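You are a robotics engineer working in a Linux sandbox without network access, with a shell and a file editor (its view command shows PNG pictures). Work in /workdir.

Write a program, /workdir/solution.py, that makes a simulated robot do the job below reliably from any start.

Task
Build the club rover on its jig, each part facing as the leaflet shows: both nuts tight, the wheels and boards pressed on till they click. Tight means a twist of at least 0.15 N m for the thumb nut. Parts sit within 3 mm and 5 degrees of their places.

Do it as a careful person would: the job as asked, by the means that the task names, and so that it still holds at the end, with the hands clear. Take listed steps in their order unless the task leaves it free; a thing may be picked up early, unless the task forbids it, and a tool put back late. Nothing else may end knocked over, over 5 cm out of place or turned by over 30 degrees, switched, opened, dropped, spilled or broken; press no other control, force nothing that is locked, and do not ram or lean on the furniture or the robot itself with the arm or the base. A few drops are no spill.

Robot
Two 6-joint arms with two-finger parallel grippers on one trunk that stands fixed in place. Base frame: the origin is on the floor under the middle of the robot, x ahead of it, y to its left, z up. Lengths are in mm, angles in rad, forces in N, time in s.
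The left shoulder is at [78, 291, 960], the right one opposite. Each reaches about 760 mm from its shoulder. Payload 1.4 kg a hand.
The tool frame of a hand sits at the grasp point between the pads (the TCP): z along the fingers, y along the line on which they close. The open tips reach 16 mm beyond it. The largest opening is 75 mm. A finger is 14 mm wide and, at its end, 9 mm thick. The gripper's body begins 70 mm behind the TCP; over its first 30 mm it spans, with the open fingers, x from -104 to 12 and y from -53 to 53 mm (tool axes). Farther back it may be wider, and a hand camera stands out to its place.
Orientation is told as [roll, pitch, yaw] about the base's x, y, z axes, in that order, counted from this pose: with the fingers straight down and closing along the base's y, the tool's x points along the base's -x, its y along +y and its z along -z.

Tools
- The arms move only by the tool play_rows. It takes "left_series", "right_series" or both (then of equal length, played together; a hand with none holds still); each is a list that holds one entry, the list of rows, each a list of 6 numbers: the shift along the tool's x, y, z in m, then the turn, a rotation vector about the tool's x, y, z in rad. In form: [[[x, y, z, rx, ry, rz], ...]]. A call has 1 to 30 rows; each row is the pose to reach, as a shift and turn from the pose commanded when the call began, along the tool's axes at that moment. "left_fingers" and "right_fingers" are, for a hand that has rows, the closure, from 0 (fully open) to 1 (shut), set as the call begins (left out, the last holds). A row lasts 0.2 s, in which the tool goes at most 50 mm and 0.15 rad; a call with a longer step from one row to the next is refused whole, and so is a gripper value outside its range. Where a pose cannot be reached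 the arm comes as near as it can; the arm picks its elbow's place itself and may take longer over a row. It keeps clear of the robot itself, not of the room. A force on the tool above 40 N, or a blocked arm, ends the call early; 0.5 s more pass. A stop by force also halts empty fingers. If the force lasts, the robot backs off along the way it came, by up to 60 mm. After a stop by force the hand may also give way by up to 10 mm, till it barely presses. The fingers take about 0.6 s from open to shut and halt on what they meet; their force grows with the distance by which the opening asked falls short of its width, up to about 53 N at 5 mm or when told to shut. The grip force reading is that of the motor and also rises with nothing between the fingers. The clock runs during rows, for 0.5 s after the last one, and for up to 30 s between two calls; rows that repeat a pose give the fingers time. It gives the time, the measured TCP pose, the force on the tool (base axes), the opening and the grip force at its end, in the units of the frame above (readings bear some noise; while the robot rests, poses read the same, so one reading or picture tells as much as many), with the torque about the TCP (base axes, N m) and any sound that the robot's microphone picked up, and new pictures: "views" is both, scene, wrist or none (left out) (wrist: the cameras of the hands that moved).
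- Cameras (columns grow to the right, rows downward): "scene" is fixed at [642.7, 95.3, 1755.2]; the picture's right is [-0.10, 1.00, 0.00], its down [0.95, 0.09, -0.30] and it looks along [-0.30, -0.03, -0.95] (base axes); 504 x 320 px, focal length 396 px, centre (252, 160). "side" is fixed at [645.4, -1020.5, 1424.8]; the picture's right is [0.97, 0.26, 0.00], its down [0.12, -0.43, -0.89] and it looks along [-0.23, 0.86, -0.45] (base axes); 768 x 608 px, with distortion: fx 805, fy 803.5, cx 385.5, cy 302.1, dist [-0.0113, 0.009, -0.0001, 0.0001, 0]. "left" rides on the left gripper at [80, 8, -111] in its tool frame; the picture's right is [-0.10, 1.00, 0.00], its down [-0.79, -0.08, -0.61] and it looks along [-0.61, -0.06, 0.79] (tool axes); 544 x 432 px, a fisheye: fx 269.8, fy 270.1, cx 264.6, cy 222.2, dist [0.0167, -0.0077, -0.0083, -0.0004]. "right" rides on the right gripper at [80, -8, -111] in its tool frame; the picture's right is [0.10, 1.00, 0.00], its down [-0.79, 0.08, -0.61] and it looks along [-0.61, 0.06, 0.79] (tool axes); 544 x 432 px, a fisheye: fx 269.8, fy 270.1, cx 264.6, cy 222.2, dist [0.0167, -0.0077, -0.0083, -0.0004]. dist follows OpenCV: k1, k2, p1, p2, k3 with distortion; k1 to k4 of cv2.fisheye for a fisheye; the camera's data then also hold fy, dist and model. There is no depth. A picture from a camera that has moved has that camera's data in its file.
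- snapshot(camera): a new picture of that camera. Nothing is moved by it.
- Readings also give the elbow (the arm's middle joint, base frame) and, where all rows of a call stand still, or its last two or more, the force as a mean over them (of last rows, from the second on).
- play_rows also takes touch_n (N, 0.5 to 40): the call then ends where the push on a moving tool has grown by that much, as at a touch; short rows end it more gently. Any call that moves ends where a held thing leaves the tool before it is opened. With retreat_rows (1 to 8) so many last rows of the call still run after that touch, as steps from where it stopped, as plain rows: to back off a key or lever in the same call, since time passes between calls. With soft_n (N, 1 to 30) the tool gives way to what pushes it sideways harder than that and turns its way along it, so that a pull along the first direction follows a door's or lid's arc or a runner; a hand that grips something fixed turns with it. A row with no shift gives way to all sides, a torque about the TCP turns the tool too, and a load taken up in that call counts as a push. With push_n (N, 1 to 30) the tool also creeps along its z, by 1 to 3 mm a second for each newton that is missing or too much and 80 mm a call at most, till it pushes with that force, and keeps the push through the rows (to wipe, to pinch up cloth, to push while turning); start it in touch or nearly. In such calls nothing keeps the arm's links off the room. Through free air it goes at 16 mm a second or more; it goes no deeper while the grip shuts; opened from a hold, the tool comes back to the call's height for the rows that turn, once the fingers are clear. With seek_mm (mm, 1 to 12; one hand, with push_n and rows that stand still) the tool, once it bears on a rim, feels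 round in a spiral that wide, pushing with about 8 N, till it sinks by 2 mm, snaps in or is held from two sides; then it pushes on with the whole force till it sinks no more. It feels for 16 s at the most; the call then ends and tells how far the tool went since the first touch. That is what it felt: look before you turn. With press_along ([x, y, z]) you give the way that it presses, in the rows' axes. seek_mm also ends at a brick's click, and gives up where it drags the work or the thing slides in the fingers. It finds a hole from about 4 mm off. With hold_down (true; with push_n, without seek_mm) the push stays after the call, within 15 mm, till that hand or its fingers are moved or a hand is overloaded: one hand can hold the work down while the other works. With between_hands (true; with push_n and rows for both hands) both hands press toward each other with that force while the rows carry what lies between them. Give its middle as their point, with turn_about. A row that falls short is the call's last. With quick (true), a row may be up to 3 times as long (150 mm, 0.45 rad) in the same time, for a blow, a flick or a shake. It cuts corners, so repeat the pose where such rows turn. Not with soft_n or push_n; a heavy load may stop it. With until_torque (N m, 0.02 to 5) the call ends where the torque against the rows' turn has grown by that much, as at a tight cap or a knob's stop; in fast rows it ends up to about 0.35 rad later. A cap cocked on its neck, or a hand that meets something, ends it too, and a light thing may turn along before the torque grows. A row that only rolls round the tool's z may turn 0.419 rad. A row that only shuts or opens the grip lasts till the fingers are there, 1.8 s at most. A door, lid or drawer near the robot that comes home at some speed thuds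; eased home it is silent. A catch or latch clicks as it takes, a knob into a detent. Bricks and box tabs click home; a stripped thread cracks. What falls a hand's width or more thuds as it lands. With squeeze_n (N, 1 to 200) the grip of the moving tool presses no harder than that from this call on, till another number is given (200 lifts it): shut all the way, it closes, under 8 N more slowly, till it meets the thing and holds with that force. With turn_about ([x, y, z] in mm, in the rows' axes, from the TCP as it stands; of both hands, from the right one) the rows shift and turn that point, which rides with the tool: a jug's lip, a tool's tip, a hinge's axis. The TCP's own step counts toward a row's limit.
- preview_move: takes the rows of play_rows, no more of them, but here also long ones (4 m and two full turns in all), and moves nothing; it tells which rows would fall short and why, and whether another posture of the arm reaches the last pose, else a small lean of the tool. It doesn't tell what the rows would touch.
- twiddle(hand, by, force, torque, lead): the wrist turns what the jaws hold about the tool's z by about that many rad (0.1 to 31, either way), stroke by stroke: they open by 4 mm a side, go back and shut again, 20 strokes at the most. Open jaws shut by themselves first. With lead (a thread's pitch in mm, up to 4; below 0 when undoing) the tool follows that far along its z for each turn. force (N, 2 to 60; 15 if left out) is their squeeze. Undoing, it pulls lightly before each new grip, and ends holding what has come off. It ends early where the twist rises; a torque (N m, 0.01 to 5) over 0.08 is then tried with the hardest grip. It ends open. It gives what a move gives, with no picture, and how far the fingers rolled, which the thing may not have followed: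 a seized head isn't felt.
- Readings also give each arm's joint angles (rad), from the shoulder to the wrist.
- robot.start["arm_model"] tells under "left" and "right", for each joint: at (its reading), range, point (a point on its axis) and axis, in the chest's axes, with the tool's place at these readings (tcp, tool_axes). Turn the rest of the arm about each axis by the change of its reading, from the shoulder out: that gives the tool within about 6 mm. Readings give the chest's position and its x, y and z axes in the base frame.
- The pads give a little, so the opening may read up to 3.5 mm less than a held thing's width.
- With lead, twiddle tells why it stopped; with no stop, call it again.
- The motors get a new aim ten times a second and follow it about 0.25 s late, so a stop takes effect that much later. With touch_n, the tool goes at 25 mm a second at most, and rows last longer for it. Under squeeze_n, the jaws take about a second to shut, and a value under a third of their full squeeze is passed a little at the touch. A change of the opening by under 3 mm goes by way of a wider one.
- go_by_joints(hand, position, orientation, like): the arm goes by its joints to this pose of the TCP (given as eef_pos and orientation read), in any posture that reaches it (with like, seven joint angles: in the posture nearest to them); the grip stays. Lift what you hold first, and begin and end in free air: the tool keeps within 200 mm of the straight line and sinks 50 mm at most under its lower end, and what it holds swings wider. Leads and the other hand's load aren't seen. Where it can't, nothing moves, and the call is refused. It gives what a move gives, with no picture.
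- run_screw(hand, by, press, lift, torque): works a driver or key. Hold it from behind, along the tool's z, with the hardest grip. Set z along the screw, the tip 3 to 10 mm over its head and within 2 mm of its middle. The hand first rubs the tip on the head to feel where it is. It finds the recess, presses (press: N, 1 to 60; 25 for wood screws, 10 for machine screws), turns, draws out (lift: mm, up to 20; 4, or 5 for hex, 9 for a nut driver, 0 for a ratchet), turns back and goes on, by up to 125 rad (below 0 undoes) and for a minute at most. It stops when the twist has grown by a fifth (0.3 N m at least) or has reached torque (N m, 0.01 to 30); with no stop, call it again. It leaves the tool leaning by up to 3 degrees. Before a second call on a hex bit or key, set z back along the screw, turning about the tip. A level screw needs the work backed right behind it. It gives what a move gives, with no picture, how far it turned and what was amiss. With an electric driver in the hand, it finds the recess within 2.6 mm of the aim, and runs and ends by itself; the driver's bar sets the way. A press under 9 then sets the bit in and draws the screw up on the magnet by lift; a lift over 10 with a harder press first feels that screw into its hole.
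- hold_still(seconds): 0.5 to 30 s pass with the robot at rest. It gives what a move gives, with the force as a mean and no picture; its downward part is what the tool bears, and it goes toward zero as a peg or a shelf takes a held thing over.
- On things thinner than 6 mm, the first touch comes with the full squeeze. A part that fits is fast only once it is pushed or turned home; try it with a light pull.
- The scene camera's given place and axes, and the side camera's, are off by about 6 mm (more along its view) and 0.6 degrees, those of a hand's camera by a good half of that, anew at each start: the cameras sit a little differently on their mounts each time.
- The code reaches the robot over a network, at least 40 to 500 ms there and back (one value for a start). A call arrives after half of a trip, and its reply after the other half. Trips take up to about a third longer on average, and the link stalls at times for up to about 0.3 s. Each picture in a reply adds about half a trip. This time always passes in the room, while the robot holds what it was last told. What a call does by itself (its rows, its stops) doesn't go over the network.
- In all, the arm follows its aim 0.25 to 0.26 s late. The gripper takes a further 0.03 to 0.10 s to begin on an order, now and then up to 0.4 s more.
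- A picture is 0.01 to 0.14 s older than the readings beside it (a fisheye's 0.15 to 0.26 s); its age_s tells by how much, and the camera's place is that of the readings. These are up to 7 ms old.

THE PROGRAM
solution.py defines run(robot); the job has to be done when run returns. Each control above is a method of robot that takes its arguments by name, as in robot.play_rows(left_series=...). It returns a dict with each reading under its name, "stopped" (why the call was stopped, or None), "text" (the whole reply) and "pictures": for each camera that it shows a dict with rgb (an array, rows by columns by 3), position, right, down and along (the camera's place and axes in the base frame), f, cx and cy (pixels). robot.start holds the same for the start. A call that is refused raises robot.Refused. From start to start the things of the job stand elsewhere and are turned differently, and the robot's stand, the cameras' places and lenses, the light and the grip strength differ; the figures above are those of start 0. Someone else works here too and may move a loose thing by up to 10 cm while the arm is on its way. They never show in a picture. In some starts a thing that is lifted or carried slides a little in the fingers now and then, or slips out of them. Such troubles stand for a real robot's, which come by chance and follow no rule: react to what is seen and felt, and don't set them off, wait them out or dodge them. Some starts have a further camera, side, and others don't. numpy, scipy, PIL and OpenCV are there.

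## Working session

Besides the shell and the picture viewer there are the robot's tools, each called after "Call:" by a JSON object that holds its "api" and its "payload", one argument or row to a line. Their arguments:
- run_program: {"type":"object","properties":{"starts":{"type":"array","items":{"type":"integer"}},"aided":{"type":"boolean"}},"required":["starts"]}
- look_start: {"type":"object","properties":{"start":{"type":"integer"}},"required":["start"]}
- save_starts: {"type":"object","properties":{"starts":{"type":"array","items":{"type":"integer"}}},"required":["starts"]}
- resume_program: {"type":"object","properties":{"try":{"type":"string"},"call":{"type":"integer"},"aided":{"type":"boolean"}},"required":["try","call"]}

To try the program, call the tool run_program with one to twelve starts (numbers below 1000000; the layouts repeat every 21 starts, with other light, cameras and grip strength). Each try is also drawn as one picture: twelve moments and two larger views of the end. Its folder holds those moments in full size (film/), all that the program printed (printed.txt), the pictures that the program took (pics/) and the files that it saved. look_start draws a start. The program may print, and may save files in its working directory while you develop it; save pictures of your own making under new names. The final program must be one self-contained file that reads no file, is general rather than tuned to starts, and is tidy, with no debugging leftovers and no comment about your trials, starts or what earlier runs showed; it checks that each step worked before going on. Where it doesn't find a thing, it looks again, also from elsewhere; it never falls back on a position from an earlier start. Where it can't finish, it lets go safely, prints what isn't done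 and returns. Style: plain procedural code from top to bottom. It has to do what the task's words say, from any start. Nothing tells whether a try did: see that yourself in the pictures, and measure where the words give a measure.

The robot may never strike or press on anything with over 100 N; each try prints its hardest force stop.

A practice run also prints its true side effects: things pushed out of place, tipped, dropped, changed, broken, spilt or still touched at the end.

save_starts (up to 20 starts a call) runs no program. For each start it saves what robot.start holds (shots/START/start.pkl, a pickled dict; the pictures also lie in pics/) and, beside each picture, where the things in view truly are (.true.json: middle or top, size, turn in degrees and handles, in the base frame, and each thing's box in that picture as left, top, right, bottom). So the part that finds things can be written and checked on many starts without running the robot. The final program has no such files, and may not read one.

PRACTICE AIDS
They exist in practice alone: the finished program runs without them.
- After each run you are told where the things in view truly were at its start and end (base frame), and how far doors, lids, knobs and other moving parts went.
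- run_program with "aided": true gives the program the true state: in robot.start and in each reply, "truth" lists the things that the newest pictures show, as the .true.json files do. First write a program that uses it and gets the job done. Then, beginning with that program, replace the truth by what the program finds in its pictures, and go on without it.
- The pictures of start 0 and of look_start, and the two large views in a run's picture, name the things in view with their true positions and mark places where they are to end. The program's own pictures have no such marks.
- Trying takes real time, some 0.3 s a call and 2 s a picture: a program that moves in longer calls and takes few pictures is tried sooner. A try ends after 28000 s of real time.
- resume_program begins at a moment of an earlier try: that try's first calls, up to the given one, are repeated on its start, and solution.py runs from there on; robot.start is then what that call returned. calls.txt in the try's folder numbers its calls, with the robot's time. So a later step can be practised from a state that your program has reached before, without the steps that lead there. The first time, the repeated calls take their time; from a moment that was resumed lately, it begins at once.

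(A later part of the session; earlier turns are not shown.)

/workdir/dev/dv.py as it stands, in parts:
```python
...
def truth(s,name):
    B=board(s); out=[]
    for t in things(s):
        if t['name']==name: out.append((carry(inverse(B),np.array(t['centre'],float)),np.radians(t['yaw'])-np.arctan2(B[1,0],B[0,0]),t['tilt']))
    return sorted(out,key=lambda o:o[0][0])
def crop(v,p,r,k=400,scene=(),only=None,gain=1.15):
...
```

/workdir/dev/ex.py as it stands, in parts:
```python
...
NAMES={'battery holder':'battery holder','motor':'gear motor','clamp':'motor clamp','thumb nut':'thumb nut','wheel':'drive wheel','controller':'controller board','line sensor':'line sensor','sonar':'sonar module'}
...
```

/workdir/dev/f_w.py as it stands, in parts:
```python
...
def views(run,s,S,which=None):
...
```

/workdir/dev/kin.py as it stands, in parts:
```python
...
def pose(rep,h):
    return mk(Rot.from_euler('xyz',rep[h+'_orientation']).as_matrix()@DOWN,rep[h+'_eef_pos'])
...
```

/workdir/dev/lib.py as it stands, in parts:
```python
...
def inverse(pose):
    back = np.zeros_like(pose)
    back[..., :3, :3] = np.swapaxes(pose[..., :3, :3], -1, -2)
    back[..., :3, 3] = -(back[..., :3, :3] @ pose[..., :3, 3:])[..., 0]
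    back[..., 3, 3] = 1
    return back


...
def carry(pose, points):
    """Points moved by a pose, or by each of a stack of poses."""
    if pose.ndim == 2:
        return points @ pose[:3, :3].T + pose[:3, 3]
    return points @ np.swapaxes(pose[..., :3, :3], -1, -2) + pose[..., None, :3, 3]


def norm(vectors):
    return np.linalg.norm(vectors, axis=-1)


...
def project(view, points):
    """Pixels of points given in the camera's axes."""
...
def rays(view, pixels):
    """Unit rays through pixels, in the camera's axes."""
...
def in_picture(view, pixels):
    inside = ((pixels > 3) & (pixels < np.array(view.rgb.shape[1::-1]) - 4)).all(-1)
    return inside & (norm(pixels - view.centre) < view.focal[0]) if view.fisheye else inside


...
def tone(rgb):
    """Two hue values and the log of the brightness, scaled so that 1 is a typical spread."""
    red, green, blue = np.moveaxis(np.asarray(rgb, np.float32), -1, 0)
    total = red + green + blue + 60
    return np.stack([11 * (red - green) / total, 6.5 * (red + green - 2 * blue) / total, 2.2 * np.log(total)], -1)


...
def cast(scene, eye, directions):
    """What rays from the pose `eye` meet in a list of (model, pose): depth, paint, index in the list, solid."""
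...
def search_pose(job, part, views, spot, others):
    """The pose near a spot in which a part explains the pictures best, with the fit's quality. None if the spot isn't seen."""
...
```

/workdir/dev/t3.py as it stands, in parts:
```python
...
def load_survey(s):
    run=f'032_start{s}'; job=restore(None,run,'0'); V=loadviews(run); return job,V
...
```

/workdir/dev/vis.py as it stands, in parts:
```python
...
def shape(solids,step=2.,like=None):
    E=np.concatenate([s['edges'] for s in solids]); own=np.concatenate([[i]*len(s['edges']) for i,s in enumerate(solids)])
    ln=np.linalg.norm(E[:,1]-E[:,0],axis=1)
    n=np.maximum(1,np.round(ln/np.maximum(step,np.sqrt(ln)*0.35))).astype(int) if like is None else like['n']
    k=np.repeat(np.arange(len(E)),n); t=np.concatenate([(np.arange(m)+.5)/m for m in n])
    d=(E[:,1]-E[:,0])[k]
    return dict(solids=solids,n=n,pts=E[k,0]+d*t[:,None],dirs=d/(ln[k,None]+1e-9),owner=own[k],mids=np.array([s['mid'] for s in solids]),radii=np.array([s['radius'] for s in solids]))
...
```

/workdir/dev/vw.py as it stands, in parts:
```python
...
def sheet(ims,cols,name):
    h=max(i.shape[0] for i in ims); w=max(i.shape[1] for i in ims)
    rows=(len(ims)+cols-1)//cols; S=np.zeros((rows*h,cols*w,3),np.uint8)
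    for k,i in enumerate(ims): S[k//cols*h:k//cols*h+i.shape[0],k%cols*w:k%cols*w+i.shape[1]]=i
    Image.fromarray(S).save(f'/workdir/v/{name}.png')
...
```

```bash
cd /workdir/dev; cat ex.py t3.py t4.py dv.py build.py sub.py
```

```text
# experiment helpers: truth-aided starts and logging
from dv import *
import lib, time
class Spy:
    def __init__(s,r): s.r=r; s.start=r.start; s.Refused=r.Refused; s.last=r.start; s.n=0; s.loud=True
    def __getattr__(s,name):
        def f(**k):
            rep=getattr(s.r,name)(**k); s.n+=1
            if name!='snapshot':
                s.last=rep
                extra=[l for l in rep['text'].split('\n') if l and not l.startswith(('left_','right_','chest','time','left joints','right joints','truth'))]
                if extra and s.loud: print(' >>',s.n,[e[:150] for e in extra],end=' ')
            return rep
        return f
VIEWS=[]
_hv=lib.hand_view
def hv(job,arm,p):
    v=_hv(job,arm,p); v.tool=actual(job,arm); v.gap=arm.gap; v.q=arm.q; v.call=job.robot.n; v.parts=[(p.name,p.pose) for p in job.parts]; VIEWS.append(v); return v
lib.hand_view=hv
def save():
    out=[]
    for v in VIEWS: out.append(Record(**{**vars(v),'image':None}))
    pickle.dump(out,open('views.pkl','wb'))
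def loadviews(run):
    V=pickle.load(open(f'/workdir/runs/{run}/views.pkl','rb'))
    for v in V: set_gain(v,v.gain)
    return V
def survey0(job):
    out=[]
    for arm in job.arms.values(): travel(job,arm,REST[arm.hand])
    for arm,k in zip(job.arms.values(),(-1,1)):
        vs=[]
        for tg in((k*60,0,760),(k*170,-60,760),(k*280,20,760)):
            q,sg,far=viewpoints(job,arm,np.array(tg,float),(260,300,340,400))
            travel(job,arm,q[(far/200+sg[:,2]+.3*norm(q-arm.q)).argmin()]); vs.append(look(job,arm))
        calibrate_mount(arm,vs); out+=vs
        travel(job,arm,REST[arm.hand])
    return out
NAMES={'battery holder':'battery holder','motor':'gear motor','clamp':'motor clamp','thumb nut':'thumb nut','wheel':'drive wheel','controller':'controller board','line sensor':'line sensor','sonar':'sonar module'}
def aided(job,s,views):
    X=lambda a:turn(0,np.radians(a))
    for p in job.parts:
        c,a,t=truth(s,NAMES[p.kind.name])[max(p.side,0)]; R=pose_of(p.home[:3,:3],(0,0,0))
        if p.kind in(MOTOR,WHEEL,CLAMP): tries=[R]
        else: tries=[turn(2,a+k*np.pi/2)@Q for k in range(4 if p.kind is not NUT else 1) for Q in([EYE] if t<3 else [X(t),X(-t),turn(1,np.radians(t)),turn(1,-np.radians(t))])]
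        f=max((fit_edges(p.kind.shape,shift(c)@Q@shift(-p.kind.middle),views,[(SETTING,EYE)],(3,3,3,.1,.1,.1),(5,2),shift(p.kind.middle)) for Q in tries),key=lambda f:f.score)
        p.pose=f.pose
    print()
def rel(T,H):
    d=to_step(inverse(shift(H[:3,3]))@T@inverse(pose_of(H[:3,:3],(0,0,0)))); return np.r_[d[:3],np.degrees(d[3:])].round(1)
def wrench(job,arm):
    r=job.robot.last; R=job.jig[:3,:3].T; return np.r_[R@np.array(r.get(arm.hand+'_mean force',r[arm.hand+'_wrist_force'])),R@np.array(r[arm.hand+'_wrist_torque'])]
def ckpt(job,name):
    d=dict(jig=job.jig,chassis=job.chassis,setting=job.setting,n=job.robot.n,parts=[{k:v for k,v in vars(p).items() if k in('pose','done','tries','tight')} for p in job.parts],
      arms={h:{**vars(a),'held':None if a.held is None else [p is a.held for p in job.parts].index(True)} for h,a in job.arms.items()})
    pickle.dump(d,open(f'ck_{name}.pkl','wb')); print('CKPT',name,job.robot.n,'t',job.robot.last['time_s'])
def restore(robot,run,name):
    d=pickle.load(open(f'/workdir/runs/{run}/ck_{name}.pkl','rb')); job=Record(robot=Spy(robot) if robot else None,heard=[],jig=d['jig'],chassis=d.get('chassis',EYE),setting=d.get('setting',SETTING),parts=new_parts(),arms={})
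    if robot: job.robot.n=d['n']
    for p,e in zip(job.parts,d['parts']): vars(p).update(e)
    for h,a in d['arms'].items():
        job.arms[h]=Record(**{'lead':np.zeros(6),**a})
        if a['held'] is not None: job.arms[h].held=job.parts[a['held']]
    return job
def layout(robot):
    T=robot.start['truth']; T=T['things'] if isinstance(T,dict) else T
    c=np.array([t['centre'] for t in T if t['name']=='battery holder'][0])
    return int(np.argmin([norm(c-[t['centre'] for t in things(s) if t['name']=='battery holder'][0]) for s in range(21)]))
def show(T):
    z=T[:3,2]; return f"c{'XYZ'[abs(T[:3,1]).argmax()]} t{np.degrees(np.arccos(-z[2])):.0f}@{np.degrees(np.arctan2(z[1],z[0])):.0f}"
lib.rel,lib.show,lib.wrench=rel,show,wrench
def attempt(job,k):
    p=job.parts[k]
    try:
        for n in range(3):
            if not p.done: move_part(job,p)
    except Trouble as e:
        print('TROUBLE',e)
        if any(a.held for a in job.arms.values()): raise
    ckpt(job,str(k+1))
from ex import *
import time,glob
def load_survey(s):
    run=f'032_start{s}'; job=restore(None,run,'0'); V=loadviews(run); return job,V
if __name__=='__main__':
  for s in map(int,sys.argv[1:]):
    job,V=load_survey(s); print('==',s,s%21)
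    for p in job.parts:
        if p.side>0: continue
        t=time.time(); spots=likely_spots(job,p.kind,V,[],4); t1=time.time()-t; T=truth(s%21,NAMES[p.kind.name]); o=f'{p.kind.name[:6]} {t1:.1f}'
        for sp in spots:
            t=time.time(); f=search_pose(job,p,V,sp,[])
            if f is None: o+=' none'; continue
            c=carry(f.pose,p.kind.middle); d=min(norm(c-x[0]) for x in T); d0=min(norm(sp-x[0]) for x in T)
            o+=f' | d{d0:.0f}>{d:.1f} e{f.score:.2f} c{f.colour:.2f}'+(f' 2nd{sorted(x.quality for x in job.fits)[-2]/max(f.quality,1e-3):.2f}' if d<10 else '')
        print(o,f'{time.time()-t:.1f}s')
from t3 import *
job,V=load_survey(int(sys.argv[1]))
grid = np.moveaxis(np.mgrid[-440:441:4, -204:205:4], 0, -1)
floor = height_map(job, job.parts)[0][grid[..., 1] - MAP_CORNER[1], grid[..., 0] - MAP_CORNER[0]]
points = np.dstack([grid, np.minimum(floor, DECK) + 10]); ims=[]
for view in V[1::2][:4]+V[:1]:
    local = carry(inverse(view.pose), points); tones, explained, depth = backdrop(job, view, unit(local), [])
    ok=(depth > norm(local) - 15)
    rgb=np.clip(sample(view.image,project(view,local)),0,255)*(ok*.7+.3)[...,None]
    ev=lambda ps:np.maximum(np.max([evidence(tones, explained, PAINT_INDEX[p]) for p in ps],0),0)*ok
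    e=np.clip(np.dstack([ev(['brass']),ev(['cell','copper']),ev(['black','orange'])])*150,0,255)
    ims+=[up(np.uint8(x).transpose(1,0,2)[::-1].copy(),2.6) for x in(rgb,e)]
sheet(ims,2,'a')
# dev helpers on top of lib
from lib import *
import pickle, sys
from vw import sheet, lab, up, load
from tab import things, frame
np.set_printoptions(precision=2,suppress=True,linewidth=170)
def board(s):
    o,a,R=frame(things(s%21)); a=np.round(a/(np.pi/4))*np.pi/4
    return shift(np.round(o))@turn(2,a)
def truth(s,name):
    B=board(s); out=[]
    for t in things(s):
        if t['name']==name: out.append((carry(inverse(B),np.array(t['centre'],float)),np.radians(t['yaw'])-np.arctan2(B[1,0],B[0,0]),t['tilt']))
    return sorted(out,key=lambda o:o[0][0])
def crop(v,p,r,k=400,scene=(),only=None,gain=1.15):
    P=carry(inverse(v.pose),np.asarray(p,float)); D=norm(P); d=P/D; x=unit(np.cross(d,v.pose[2,:3])); y=np.cross(d,x)
    g=np.linspace(-r,r,k); X,Y=np.meshgrid(g,g); u=project(v,P+X[...,None]*x+Y[...,None]*y).astype(np.float32)
    im=np.clip(cv2.remap(v.rgb,u,None,cv2.INTER_CUBIC)*v.gain*gain,0,255).astype(np.uint8); scene=list(scene)
    for j,(S,T) in enumerate(scene):
        if only is not None and j not in only: continue
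        R=rays(v,outline(v,S,T,scene[:j]+scene[j+1:]+v.near)[1]); R=R[R@d>.2]; R=R*(D/(R@d))[:,None]
        for a,b in zip(R@x,R@y): cv2.circle(im,(int((a+r)/(2*r)*(k-1)*8),int((b+r)/(2*r)*(k-1)*8)),7,(255,0,255),-1,cv2.LINE_AA,3)
    return im
def full(v,scene=(),k=1,only=None):
    im=np.clip(v.rgb*v.gain,0,255).astype(np.uint8); im=up(im,k); scene=list(scene)
    for j,(S,T) in enumerate(scene):
        if only is not None and j not in only: continue
        for u in outline(v,S,T,scene[:j]+scene[j+1:]+v.near)[1]: cv2.circle(im,tuple(np.round(((u+.5)*k-.5)*8).astype(int)),5,(255,0,255),-1,cv2.LINE_AA,3)
    return im[::-1,::-1].copy() if v.fisheye else im
def refine(build,par,free,obs,reaches=(4,3,2,2),spread=(3,3,3,.03,.03,.03),step=1.5,psig=2.):
    """obs: Record(view,T,g,others)"""
    par=dict(par); p0=np.array([par[k] for k in free]); h=np.array([.1,.1,.1,.001,.001,.001]); steps=[from_step(e) for e in np.diag(h)]
    groups=sorted({o.g for o in obs}); nf=len(free); B=lambda p:build(Record(**p))
    for reach in reaches:
        S=model(B(par),step); seen=[edge_candidates(o.view,S,o.T,o.others,reach) for o in obs]
        dS=[(model(B({**par,k:par[k]+.05}),step,S.counts).points-S.points)/.05 for k in free]; pts=S.points.copy()
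        for sigma in np.geomspace(reach*0.6,0.5,5):
            N=nf+6*len(groups); H=np.diag(np.r_[np.full(nf,1/psig**2),np.tile(1/np.array(spread)**2,len(groups))]); b=np.zeros(N); b[:nf]=(p0-[par[k] for k in free])/psig**2; rs=[];ws=[]
            for o,(i,u,n,pos,power) in zip(obs,seen):
                v=o.view; A=inverse(v.pose)@o.T; X=pts[i]; u0=project(v,carry(A,X)); g=groups.index(o.g)
                J=np.stack([((project(v,carry(A,X+d[i]*.05))-u0)*n).sum(1)/.05 for d in dS]+[((project(v,carry(A@e,X))-u0)*n).sum(1)/hh for e,hh in zip(steps,h)],1)
                r,w=pull_of_edges(((u0-u)*n).sum(1),pos,power,sigma); rs.append(r);ws.append(w); w=w/sigma**2; ix=np.r_[np.arange(nf),nf+6*g+np.arange(6)]
                H[np.ix_(ix,ix)]+=J.T@(J*w[:,None]); b[ix]+=J.T@(w*r)
            x=np.linalg.solve(H,b)
            for k,d,e in zip(free,dS,x): par[k]+=e; pts+=d*e
            for o in obs: g=groups.index(o.g); o.T=o.T@from_step(x[nf+6*g:nf+6*g+6])
    sd=np.sqrt(np.diag(np.linalg.inv(H))); rs,ws=np.concatenate(rs),np.concatenate(ws)
    print('rms',np.sqrt((ws*rs**2).sum()/ws.sum()).round(2),'inl',ws.mean().round(2),', '.join(f'{k}={par[k]:.1f}'+(f'(±{s:.1f})' if s>.25 else '') for k,s in zip(free,sd)))
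    return par
def colours(obs,S):
    acc={}; names=list(PAINTS)
    for o in obs:
        v=o.view; c=project(v,carry(inverse(v.pose)@o.T,S.corners)); lo,hi=np.maximum(c.min(0),0).astype(int),np.minimum(c.max(0),[543,431]).astype(int)
        if (hi<=lo+2).any(): continue
        U=np.stack(np.meshgrid(np.arange(lo[0],hi[0]),np.arange(lo[1],hi[1])),-1)
        _,paint,thing,_=cast([(S,o.T)]+o.others+v.near,v.pose,rays(v,U.reshape(-1,2))); paint=np.where((thing==0)&in_picture(v,U.reshape(-1,2)),paint,-1).reshape(U.shape[:2]).astype(np.float32)
        ok=(cv2.erode(paint,np.ones((3,3)))==cv2.dilate(paint,np.ones((3,3))))
        for p in np.unique(paint[ok]):
            if p>=0: acc.setdefault(names[int(p)],[]).append(v.image[lo[1]:hi[1],lo[0]:hi[0]][ok&(paint==p)])
    for k,a in acc.items():
        a=np.concatenate(a); t=tone(a); print(k,len(a),np.median(a,0).round().astype(int),'sd',(1.48*np.median(abs(t-np.median(t,0)),0)).round(1),end='; ')
    print()
def oldviews():
    V=pickle.load(open('/workdir/dev/V.pkl','rb')); out={}
    for run,vs in V.items():
        for (i,h),p in vs.items():
            v=new_view(p,shift(0,0,-1)@p['pose']); set_gain(v,p['gain']*[82/80,118/120,1.01]); v.hand=h; v.gap=p['gap']; v.score=p['score']; out[run[:3]+run[9:],i,h[0]]=v
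    return out
def newviews(f='V2.pkl'):
    V=pickle.load(open('/workdir/dev/'+f,'rb'))
    for v in V.values(): set_gain(v,v.gain)
    return {k:v for k,v in V.items() if v.sure}
import glob
open('/workdir/dev/lib.py','w').write(''.join(open(f).read() for f in sorted(glob.glob('/workdir/dev/src/*.py'))))
def sub(f,a,b):
    p='/workdir/dev/src/'+f; s=open(p).read(); assert a in s,(f,a); open(p,'w').write(s.replace(a,b))
def cut(f,a,b,new):
    p='/workdir/dev/src/'+f; s=open(p).read(); i=s.index(a); j=s.index(b,i+1) if b else len(s); open(p,'w').write(s[:i]+new+s[j:])
```

```bash
cd /workdir/dev; export OMP_NUM_THREADS=1 OPENBLAS_NUM_THREADS=1
cat > t5.py <<'E'
from t3 import *
# true colours of the parts' paints in the surveys (poses from aided fits)
import collections
acc=collections.defaultdict(list)
for s in (105,106,107,108,110,111,112,113,114,117,118,119):
    job,V=load_survey(s); names=list(PAINTS)
    for p in job.parts:
        if p.side>0: continue
        for c,a,t in truth(s%21,NAMES[p.kind.name])[:1]:
            f=search_pose(job,p,V,c,[])
            if f is None: print(s,p.name,'none'); continue
            d=norm(carry(f.pose,p.kind.middle)-c)
            print(s,p.kind.name[:6],f'd{d:.1f} e{f.score:.2f} c{f.colour:.2f}',end=' | ')
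            if d>5 or f.score<.35: continue
            for v in f.views[:3]:
                S=p.kind.shape; cc=project(v,carry(inverse(v.pose)@f.pose,S.corners)); lo,hi=np.maximum(cc.min(0),0).astype(int),np.minimum(cc.max(0),[543,431]).astype(int)
                if (hi<=lo+2).any(): continue
                U=np.stack(np.meshgrid(np.arange(lo[0],hi[0]),np.arange(lo[1],hi[1])),-1)
                _,paint,thing,_=cast([(S,f.pose),(SETTING,EYE)]+v.near,v.pose,rays(v,U.reshape(-1,2))); paint=np.where((thing==0)&in_picture(v,U.reshape(-1,2)),paint,-1).reshape(U.shape[:2]).astype(np.float32)
                ok=(cv2.erode(paint,np.ones((2,2)))==cv2.dilate(paint,np.ones((2,2))))
                for q in np.unique(paint[ok]):
                    if q>=0: acc[p.kind.name,names[int(q)]].append(v.image[lo[1]:hi[1],lo[0]:hi[0]][ok&(paint==q)])
    print()
for k,a in sorted(acc.items()):
    a=np.concatenate(a); t=tone(a); print(k,len(a),np.median(a,0).round().astype(int),PAINTS[k[1]],'dtone',(np.median(t,0)-TONES[PAINT_INDEX[k[1]]]).round(1),'sd',(1.48*np.median(abs(t-np.median(t,0)),0)).round(1))
E
time python3 t5.py
```

```text
105 batter d2.7 e0.48 c0.60 | 105 motor d0.8 e0.57 c0.89 | 105 clamp d1.3 e0.44 c1.19 | 105 thumb  d1.8 e0.66 c1.14 | 105 wheel d1.8 e0.72 c0.21 | 105 contro d2.0 e0.46 c0.30 | 105 line s d3.1 e0.49 c0.71 | 105 sonar d2.1 e0.57 c0.35 | 
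106 batter d3.3 e0.56 c0.45 | 106 motor d1.9 e0.60 c0.78 | 106 clamp d1.8 e0.49 c0.97 | 106 thumb  d1.2 e0.65 c1.00 | 106 wheel d1.5 e0.77 c0.31 | 106 contro d1.9 e0.51 c0.43 | 106 line sensor none
106 sonar d5.6 e0.63 c0.29 | 
107 batter d1.8 e0.51 c0.07 | 107 motor d1.6 e0.56 c0.25 | 107 clamp d1.5 e0.40 c0.78 | 107 thumb  d2.8 e0.69 c0.58 | 107 wheel d1.8 e0.71 c0.21 | 107 contro d7.9 e0.20 c0.10 | 107 line s d1.8 e0.48 c0.39 | 107 sonar d3.6 e0.39 c0.05 | 
108 batter d2.3 e0.36 c0.16 | 108 motor d0.5 e0.58 c0.51 | 108 clamp d1.1 e0.46 c0.89 | 108 thumb  d2.9 e0.55 c0.22 | 108 wheel d1.4 e0.69 c0.33 | 108 contro d12.4 e0.09 c-0.09 | 108 line s d1.9 e0.59 c0.60 | 108 sonar d2.4 e0.45 c0.16 | 
110 batter d1.2 e0.49 c0.41 | 110 motor d2.6 e0.53 c0.80 | 110 clamp d1.7 e0.53 c1.22 | 110 thumb  d2.2 e0.62 c0.60 | 110 wheel d1.6 e0.67 c0.26 | 110 contro d1.2 e0.57 c0.40 | 110 line s d15.4 e0.53 c0.43 | 110 sonar d1.7 e0.46 c0.13 | 
111 batter d1.6 e0.43 c0.19 | 111 motor d0.6 e0.57 c0.25 | 111 clamp d1.0 e0.52 c0.40 | 111 thumb  d2.3 e0.61 c0.38 | 111 wheel d1.1 e0.71 c0.27 | 111 contro d1.4 e0.51 c0.40 | 111 line s d24.9 e0.17 c0.05 | 111 sonar d2.1 e0.57 c0.23 | 
112 batter d3.2 e0.51 c0.57 | 112 motor d1.8 e0.54 c0.80 | 112 clamp d1.5 e0.51 c1.51 | 112 thumb  d1.6 e0.62 c0.86 | 112 wheel d1.4 e0.73 c0.27 | 112 contro d2.5 e0.39 c0.00 | 112 line s d2.4 e0.62 c0.89 | 112 sonar d1.5 e0.48 c0.14 | 
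113 batter d1.4 e0.55 c0.33 | 113 motor d1.1 e0.53 c0.55 | 113 clamp d1.7 e0.47 c0.75 | 113 thumb  d4.1 e0.42 c0.40 | 113 wheel d1.7 e0.73 c0.24 | 113 contro d0.7 e0.54 c0.04 | 113 line sensor none
113 sonar d2.9 e0.50 c0.65 | 
114 batter d1.7 e0.53 c0.51 | 114 motor d1.4 e0.57 c0.69 | 114 clamp d1.2 e0.53 c1.22 | 114 thumb  d1.1 e0.77 c1.17 | 114 wheel d1.4 e0.73 c0.22 | 114 contro d0.9 e0.59 c0.55 | 114 line s d3.7 e0.54 c0.66 | 114 sonar d1.3 e0.61 c0.48 | 
117 batter d1.6 e0.57 c0.66 | 117 motor d1.8 e0.60 c0.70 | 117 clamp d1.3 e0.47 c1.17 | 117 thumb  d0.9 e0.64 c0.86 | 117 wheel d1.4 e0.76 c0.28 | 117 contro d1.4 e0.55 c0.28 | 117 line s d9.1 e0.59 c0.68 | 117 sonar d1.5 e0.51 c0.29 | 
118 batter d3.9 e0.60 c0.41 | 118 motor d1.9 e0.58 c0.62 | 118 clamp d1.6 e0.47 c1.07 | 118 thumb  d4.3 e0.67 c0.57 | 118 wheel d1.8 e0.71 c0.28 | 118 contro d1.2 e0.60 c0.31 | 118 line s d2.3 e0.67 c0.72 | 118 sonar d1.9 e0.56 c0.40 | 
119 batter d2.0 e0.51 c0.49 | 119 motor d2.1 e0.54 c0.80 | 119 clamp d1.6 e0.50 c1.51 | 119 thumb  d1.6 e0.68 c0.83 | 119 wheel d2.1 e0.65 c0.21 | 119 contro d5.7 e0.21 c0.01 | 119 line s d14.5 e0.29 c0.03 | 119 sonar d6.0 e0.25 c0.10 | 
('battery holder', 'black') 10039 [19 26 21] (30, 31, 33, 1.1) dtone [-0.5  0.3 -0.4] sd [0.5 0.2 0.8]
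('battery holder', 'cell') 23147 [ 33 108  60] (43, 143, 77, 1.1) dtone [ 0.6 -0.1 -0.5] sd [0.8 0.1 0.6]
('battery holder', 'copper') 6806 [118  68  34] (180, 85, 45, 1.3) dtone [-1.  -0.5 -0.6] sd [0.8 0.5 0.9]
('clamp', 'hole') 1113 [82 23 20] (55, 35, 32, 1.5) dtone [2.3 1.4 0. ] sd [1.  0.6 0.6]
('clamp', 'red') 67525 [162  51  46] (190, 35, 33, 1.1) dtone [-1.6 -0.8  0. ] sd [0.6 0.3 0.3]
('controller', 'black') 3196 [22 31 26] (30, 31, 33, 1.1) dtone [-0.6  0.3 -0.2] sd [0.6 0.3 0.3]
('controller', 'gold') 101 [70 64 47] (150, 135, 75, 1.6) dtone [-0.3 -1.4 -1.2] sd [0.2 0.7 0.8]
('controller', 'green') 21162 [39 93 52] (29, 90, 46, 1.1) dtone [ 0.7 -0.1  0.2] sd [0.8 0.3 0.4]
('controller', 'red') 253 [125  62  46] (190, 35, 33, 1.1) dtone [-2.9 -1.1 -0.1] sd [0.9 0.3 0.3]
('controller', 'steel') 3863 [133 148 149] (120, 128, 124, 2.2) dtone [-0.1 -0.1  0.3] sd [0.1 0.1 0.8]
('line sensor', 'black') 8291 [17 18 18] (30, 31, 33, 1.1) dtone [-0.   0.2 -0.7] sd [0.2 0.2 0.3]
('line sensor', 'gold') 5 [30 31 21] (150, 135, 75, 1.6) dtone [-0.5 -1.2 -2.4] sd [0.1 0.1 0.2]
('line sensor', 'maroon') 17156 [135  48  44] (142, 31, 28, 1.1) dtone [-1.4 -0.7  0.2] sd [0.9 0.6 0.4]
('line sensor', 'trimmer') 1046 [ 77  72 127] (45, 90, 185, 1) dtone [ 1.6  2.  -0.3] sd [1.  1.  0.4]
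('motor', 'black') 2499 [30 36 36] (30, 31, 33, 1.1) dtone [-0.3  0.   0.1] sd [0.2 0.1 0.5]
('motor', 'steel') 8629 [116 124 113] (120, 128, 124, 2.2) dtone [-0.1 -0.1 -0.1] sd [0.2 0.3 1. ]
('motor', 'white') 1934 [172 186 179] (195, 203, 205, 1.2) dtone [-0.1  0.1 -0.2] sd [0.1 0.2 0.4]
('motor', 'yellow') 31554 [187 174  45] (225, 188, 28, 1.2) dtone [-0.4 -0.9 -0.1] sd [0.2 0.6 0.2]
('sonar', 'black') 1874 [28 41 39] (30, 31, 33, 1.1) dtone [-0.8 -0.2  0.2] sd [0.9 0.9 0.7]
('sonar', 'gold') 608 [73 77 52] (150, 135, 75, 1.6) dtone [-0.4 -0.8 -1. ] sd [0.4 0.6 0.6]
('sonar', 'mesh') 517 [76 85 88] (70, 76, 79, 1.2) dtone [-0.1 -0.1  0.2] sd [0.1 0.1 0.4]
('sonar', 'steel') 1600 [60 81 83] (120, 128, 124, 2.2) dtone [-0.5 -0.4 -0.9] sd [0.4 0.2 1. ]
('sonar', 'teal') 13316 [ 39 103 105] (25, 86, 92, 1.2) dtone [0.4 0.5 0.4] sd [0.6 0.4 0.6]
('thumb nut', 'bore') 231 [69 52 11] (55, 42, 15, 1.3) dtone [0.2 0.6 0.2] sd [0.4 0.4 0.8]
('thumb nut', 'brass') 8167 [129 110  48] (105, 83, 29, 2) dtone [-0.4 -0.4  0.5] sd [0.4 0.5 0.7]
('wheel', 'black') 36465 [35 38 37] (30, 31, 33, 1.1) dtone [-0.2  0.   0.2] sd [0.1 0.2 0.5]
('wheel', 'hub') 1123 [110 119 115] (100, 106, 100, 1.4) dtone [-0.1 -0.1  0.2] sd [0.1 0.1 0.5]
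('wheel', 'orange') 6794 [101  46  18] (175, 74, 26, 1.3) dtone [-0.7 -0.7 -0.9] sd [0.5 0.7 0.5]
real	1m37.215s
user	1m36.502s
sys	0m0.657s
```

```bash
cd /workdir/dev; export OMP_NUM_THREADS=1 OPENBLAS_NUM_THREADS=1
cat > t6.py <<'E'
from t3 import *
ims=[]
for s,k in ((107,8),(108,8),(119,8),(106,9),(113,9),(110,9),(111,9),(117,9),(119,9),(119,10),(107,0),(108,0)):
    job,V=load_survey(s); p=job.parts[k]; c,a,t=truth(s%21,NAMES[p.kind.name])[0]; print(s,p.name,c,np.degrees(a).round(),t)
    f=search_pose(job,p,V,c,[])
    vs=sorted([v for v in V if in_picture(v,project(v,carry(inverse(v.pose),c)))],key=lambda v:norm(v.pose[:3,3]-c))[:2]
    for v in vs: ims.append(lab(crop(v,c,55,240,[(p.kind.shape,f.pose)] if f else []),f'{s} {norm(v.pose[:3,3]-c):.0f}'))
    ims+=[np.zeros((240,240,3),np.uint8)]*(2-len(vs))
sheet(ims,6,'a')
E
python3 t6.py
```

```text
107 controller [ 248. -162.  762.] 17.0 0
108 controller [ 160.51 -156.27  756.  ] 255.0 16
119 controller [210. 141. 756.] 81.0 16
106 line sensor [  -4. -185.  751.] 197.0 51
113 line sensor [ 265. -192.  754.] -13.0 90
110 line sensor [310. 151. 762.] -4.0 0
111 line sensor [302.64 131.52 762.  ] 114.0 0
117 line sensor [ 338. -148.  762.] 215.0 0
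119 line sensor [ 296. -145.  762.] 165.0 0
119 sonar [ 399. -104.  754.] 63.0 167
107 battery holder [-351.   72.  760.] 104.0 0
108 battery holder [-177.48 -157.68  760.  ] 242.0 0
```

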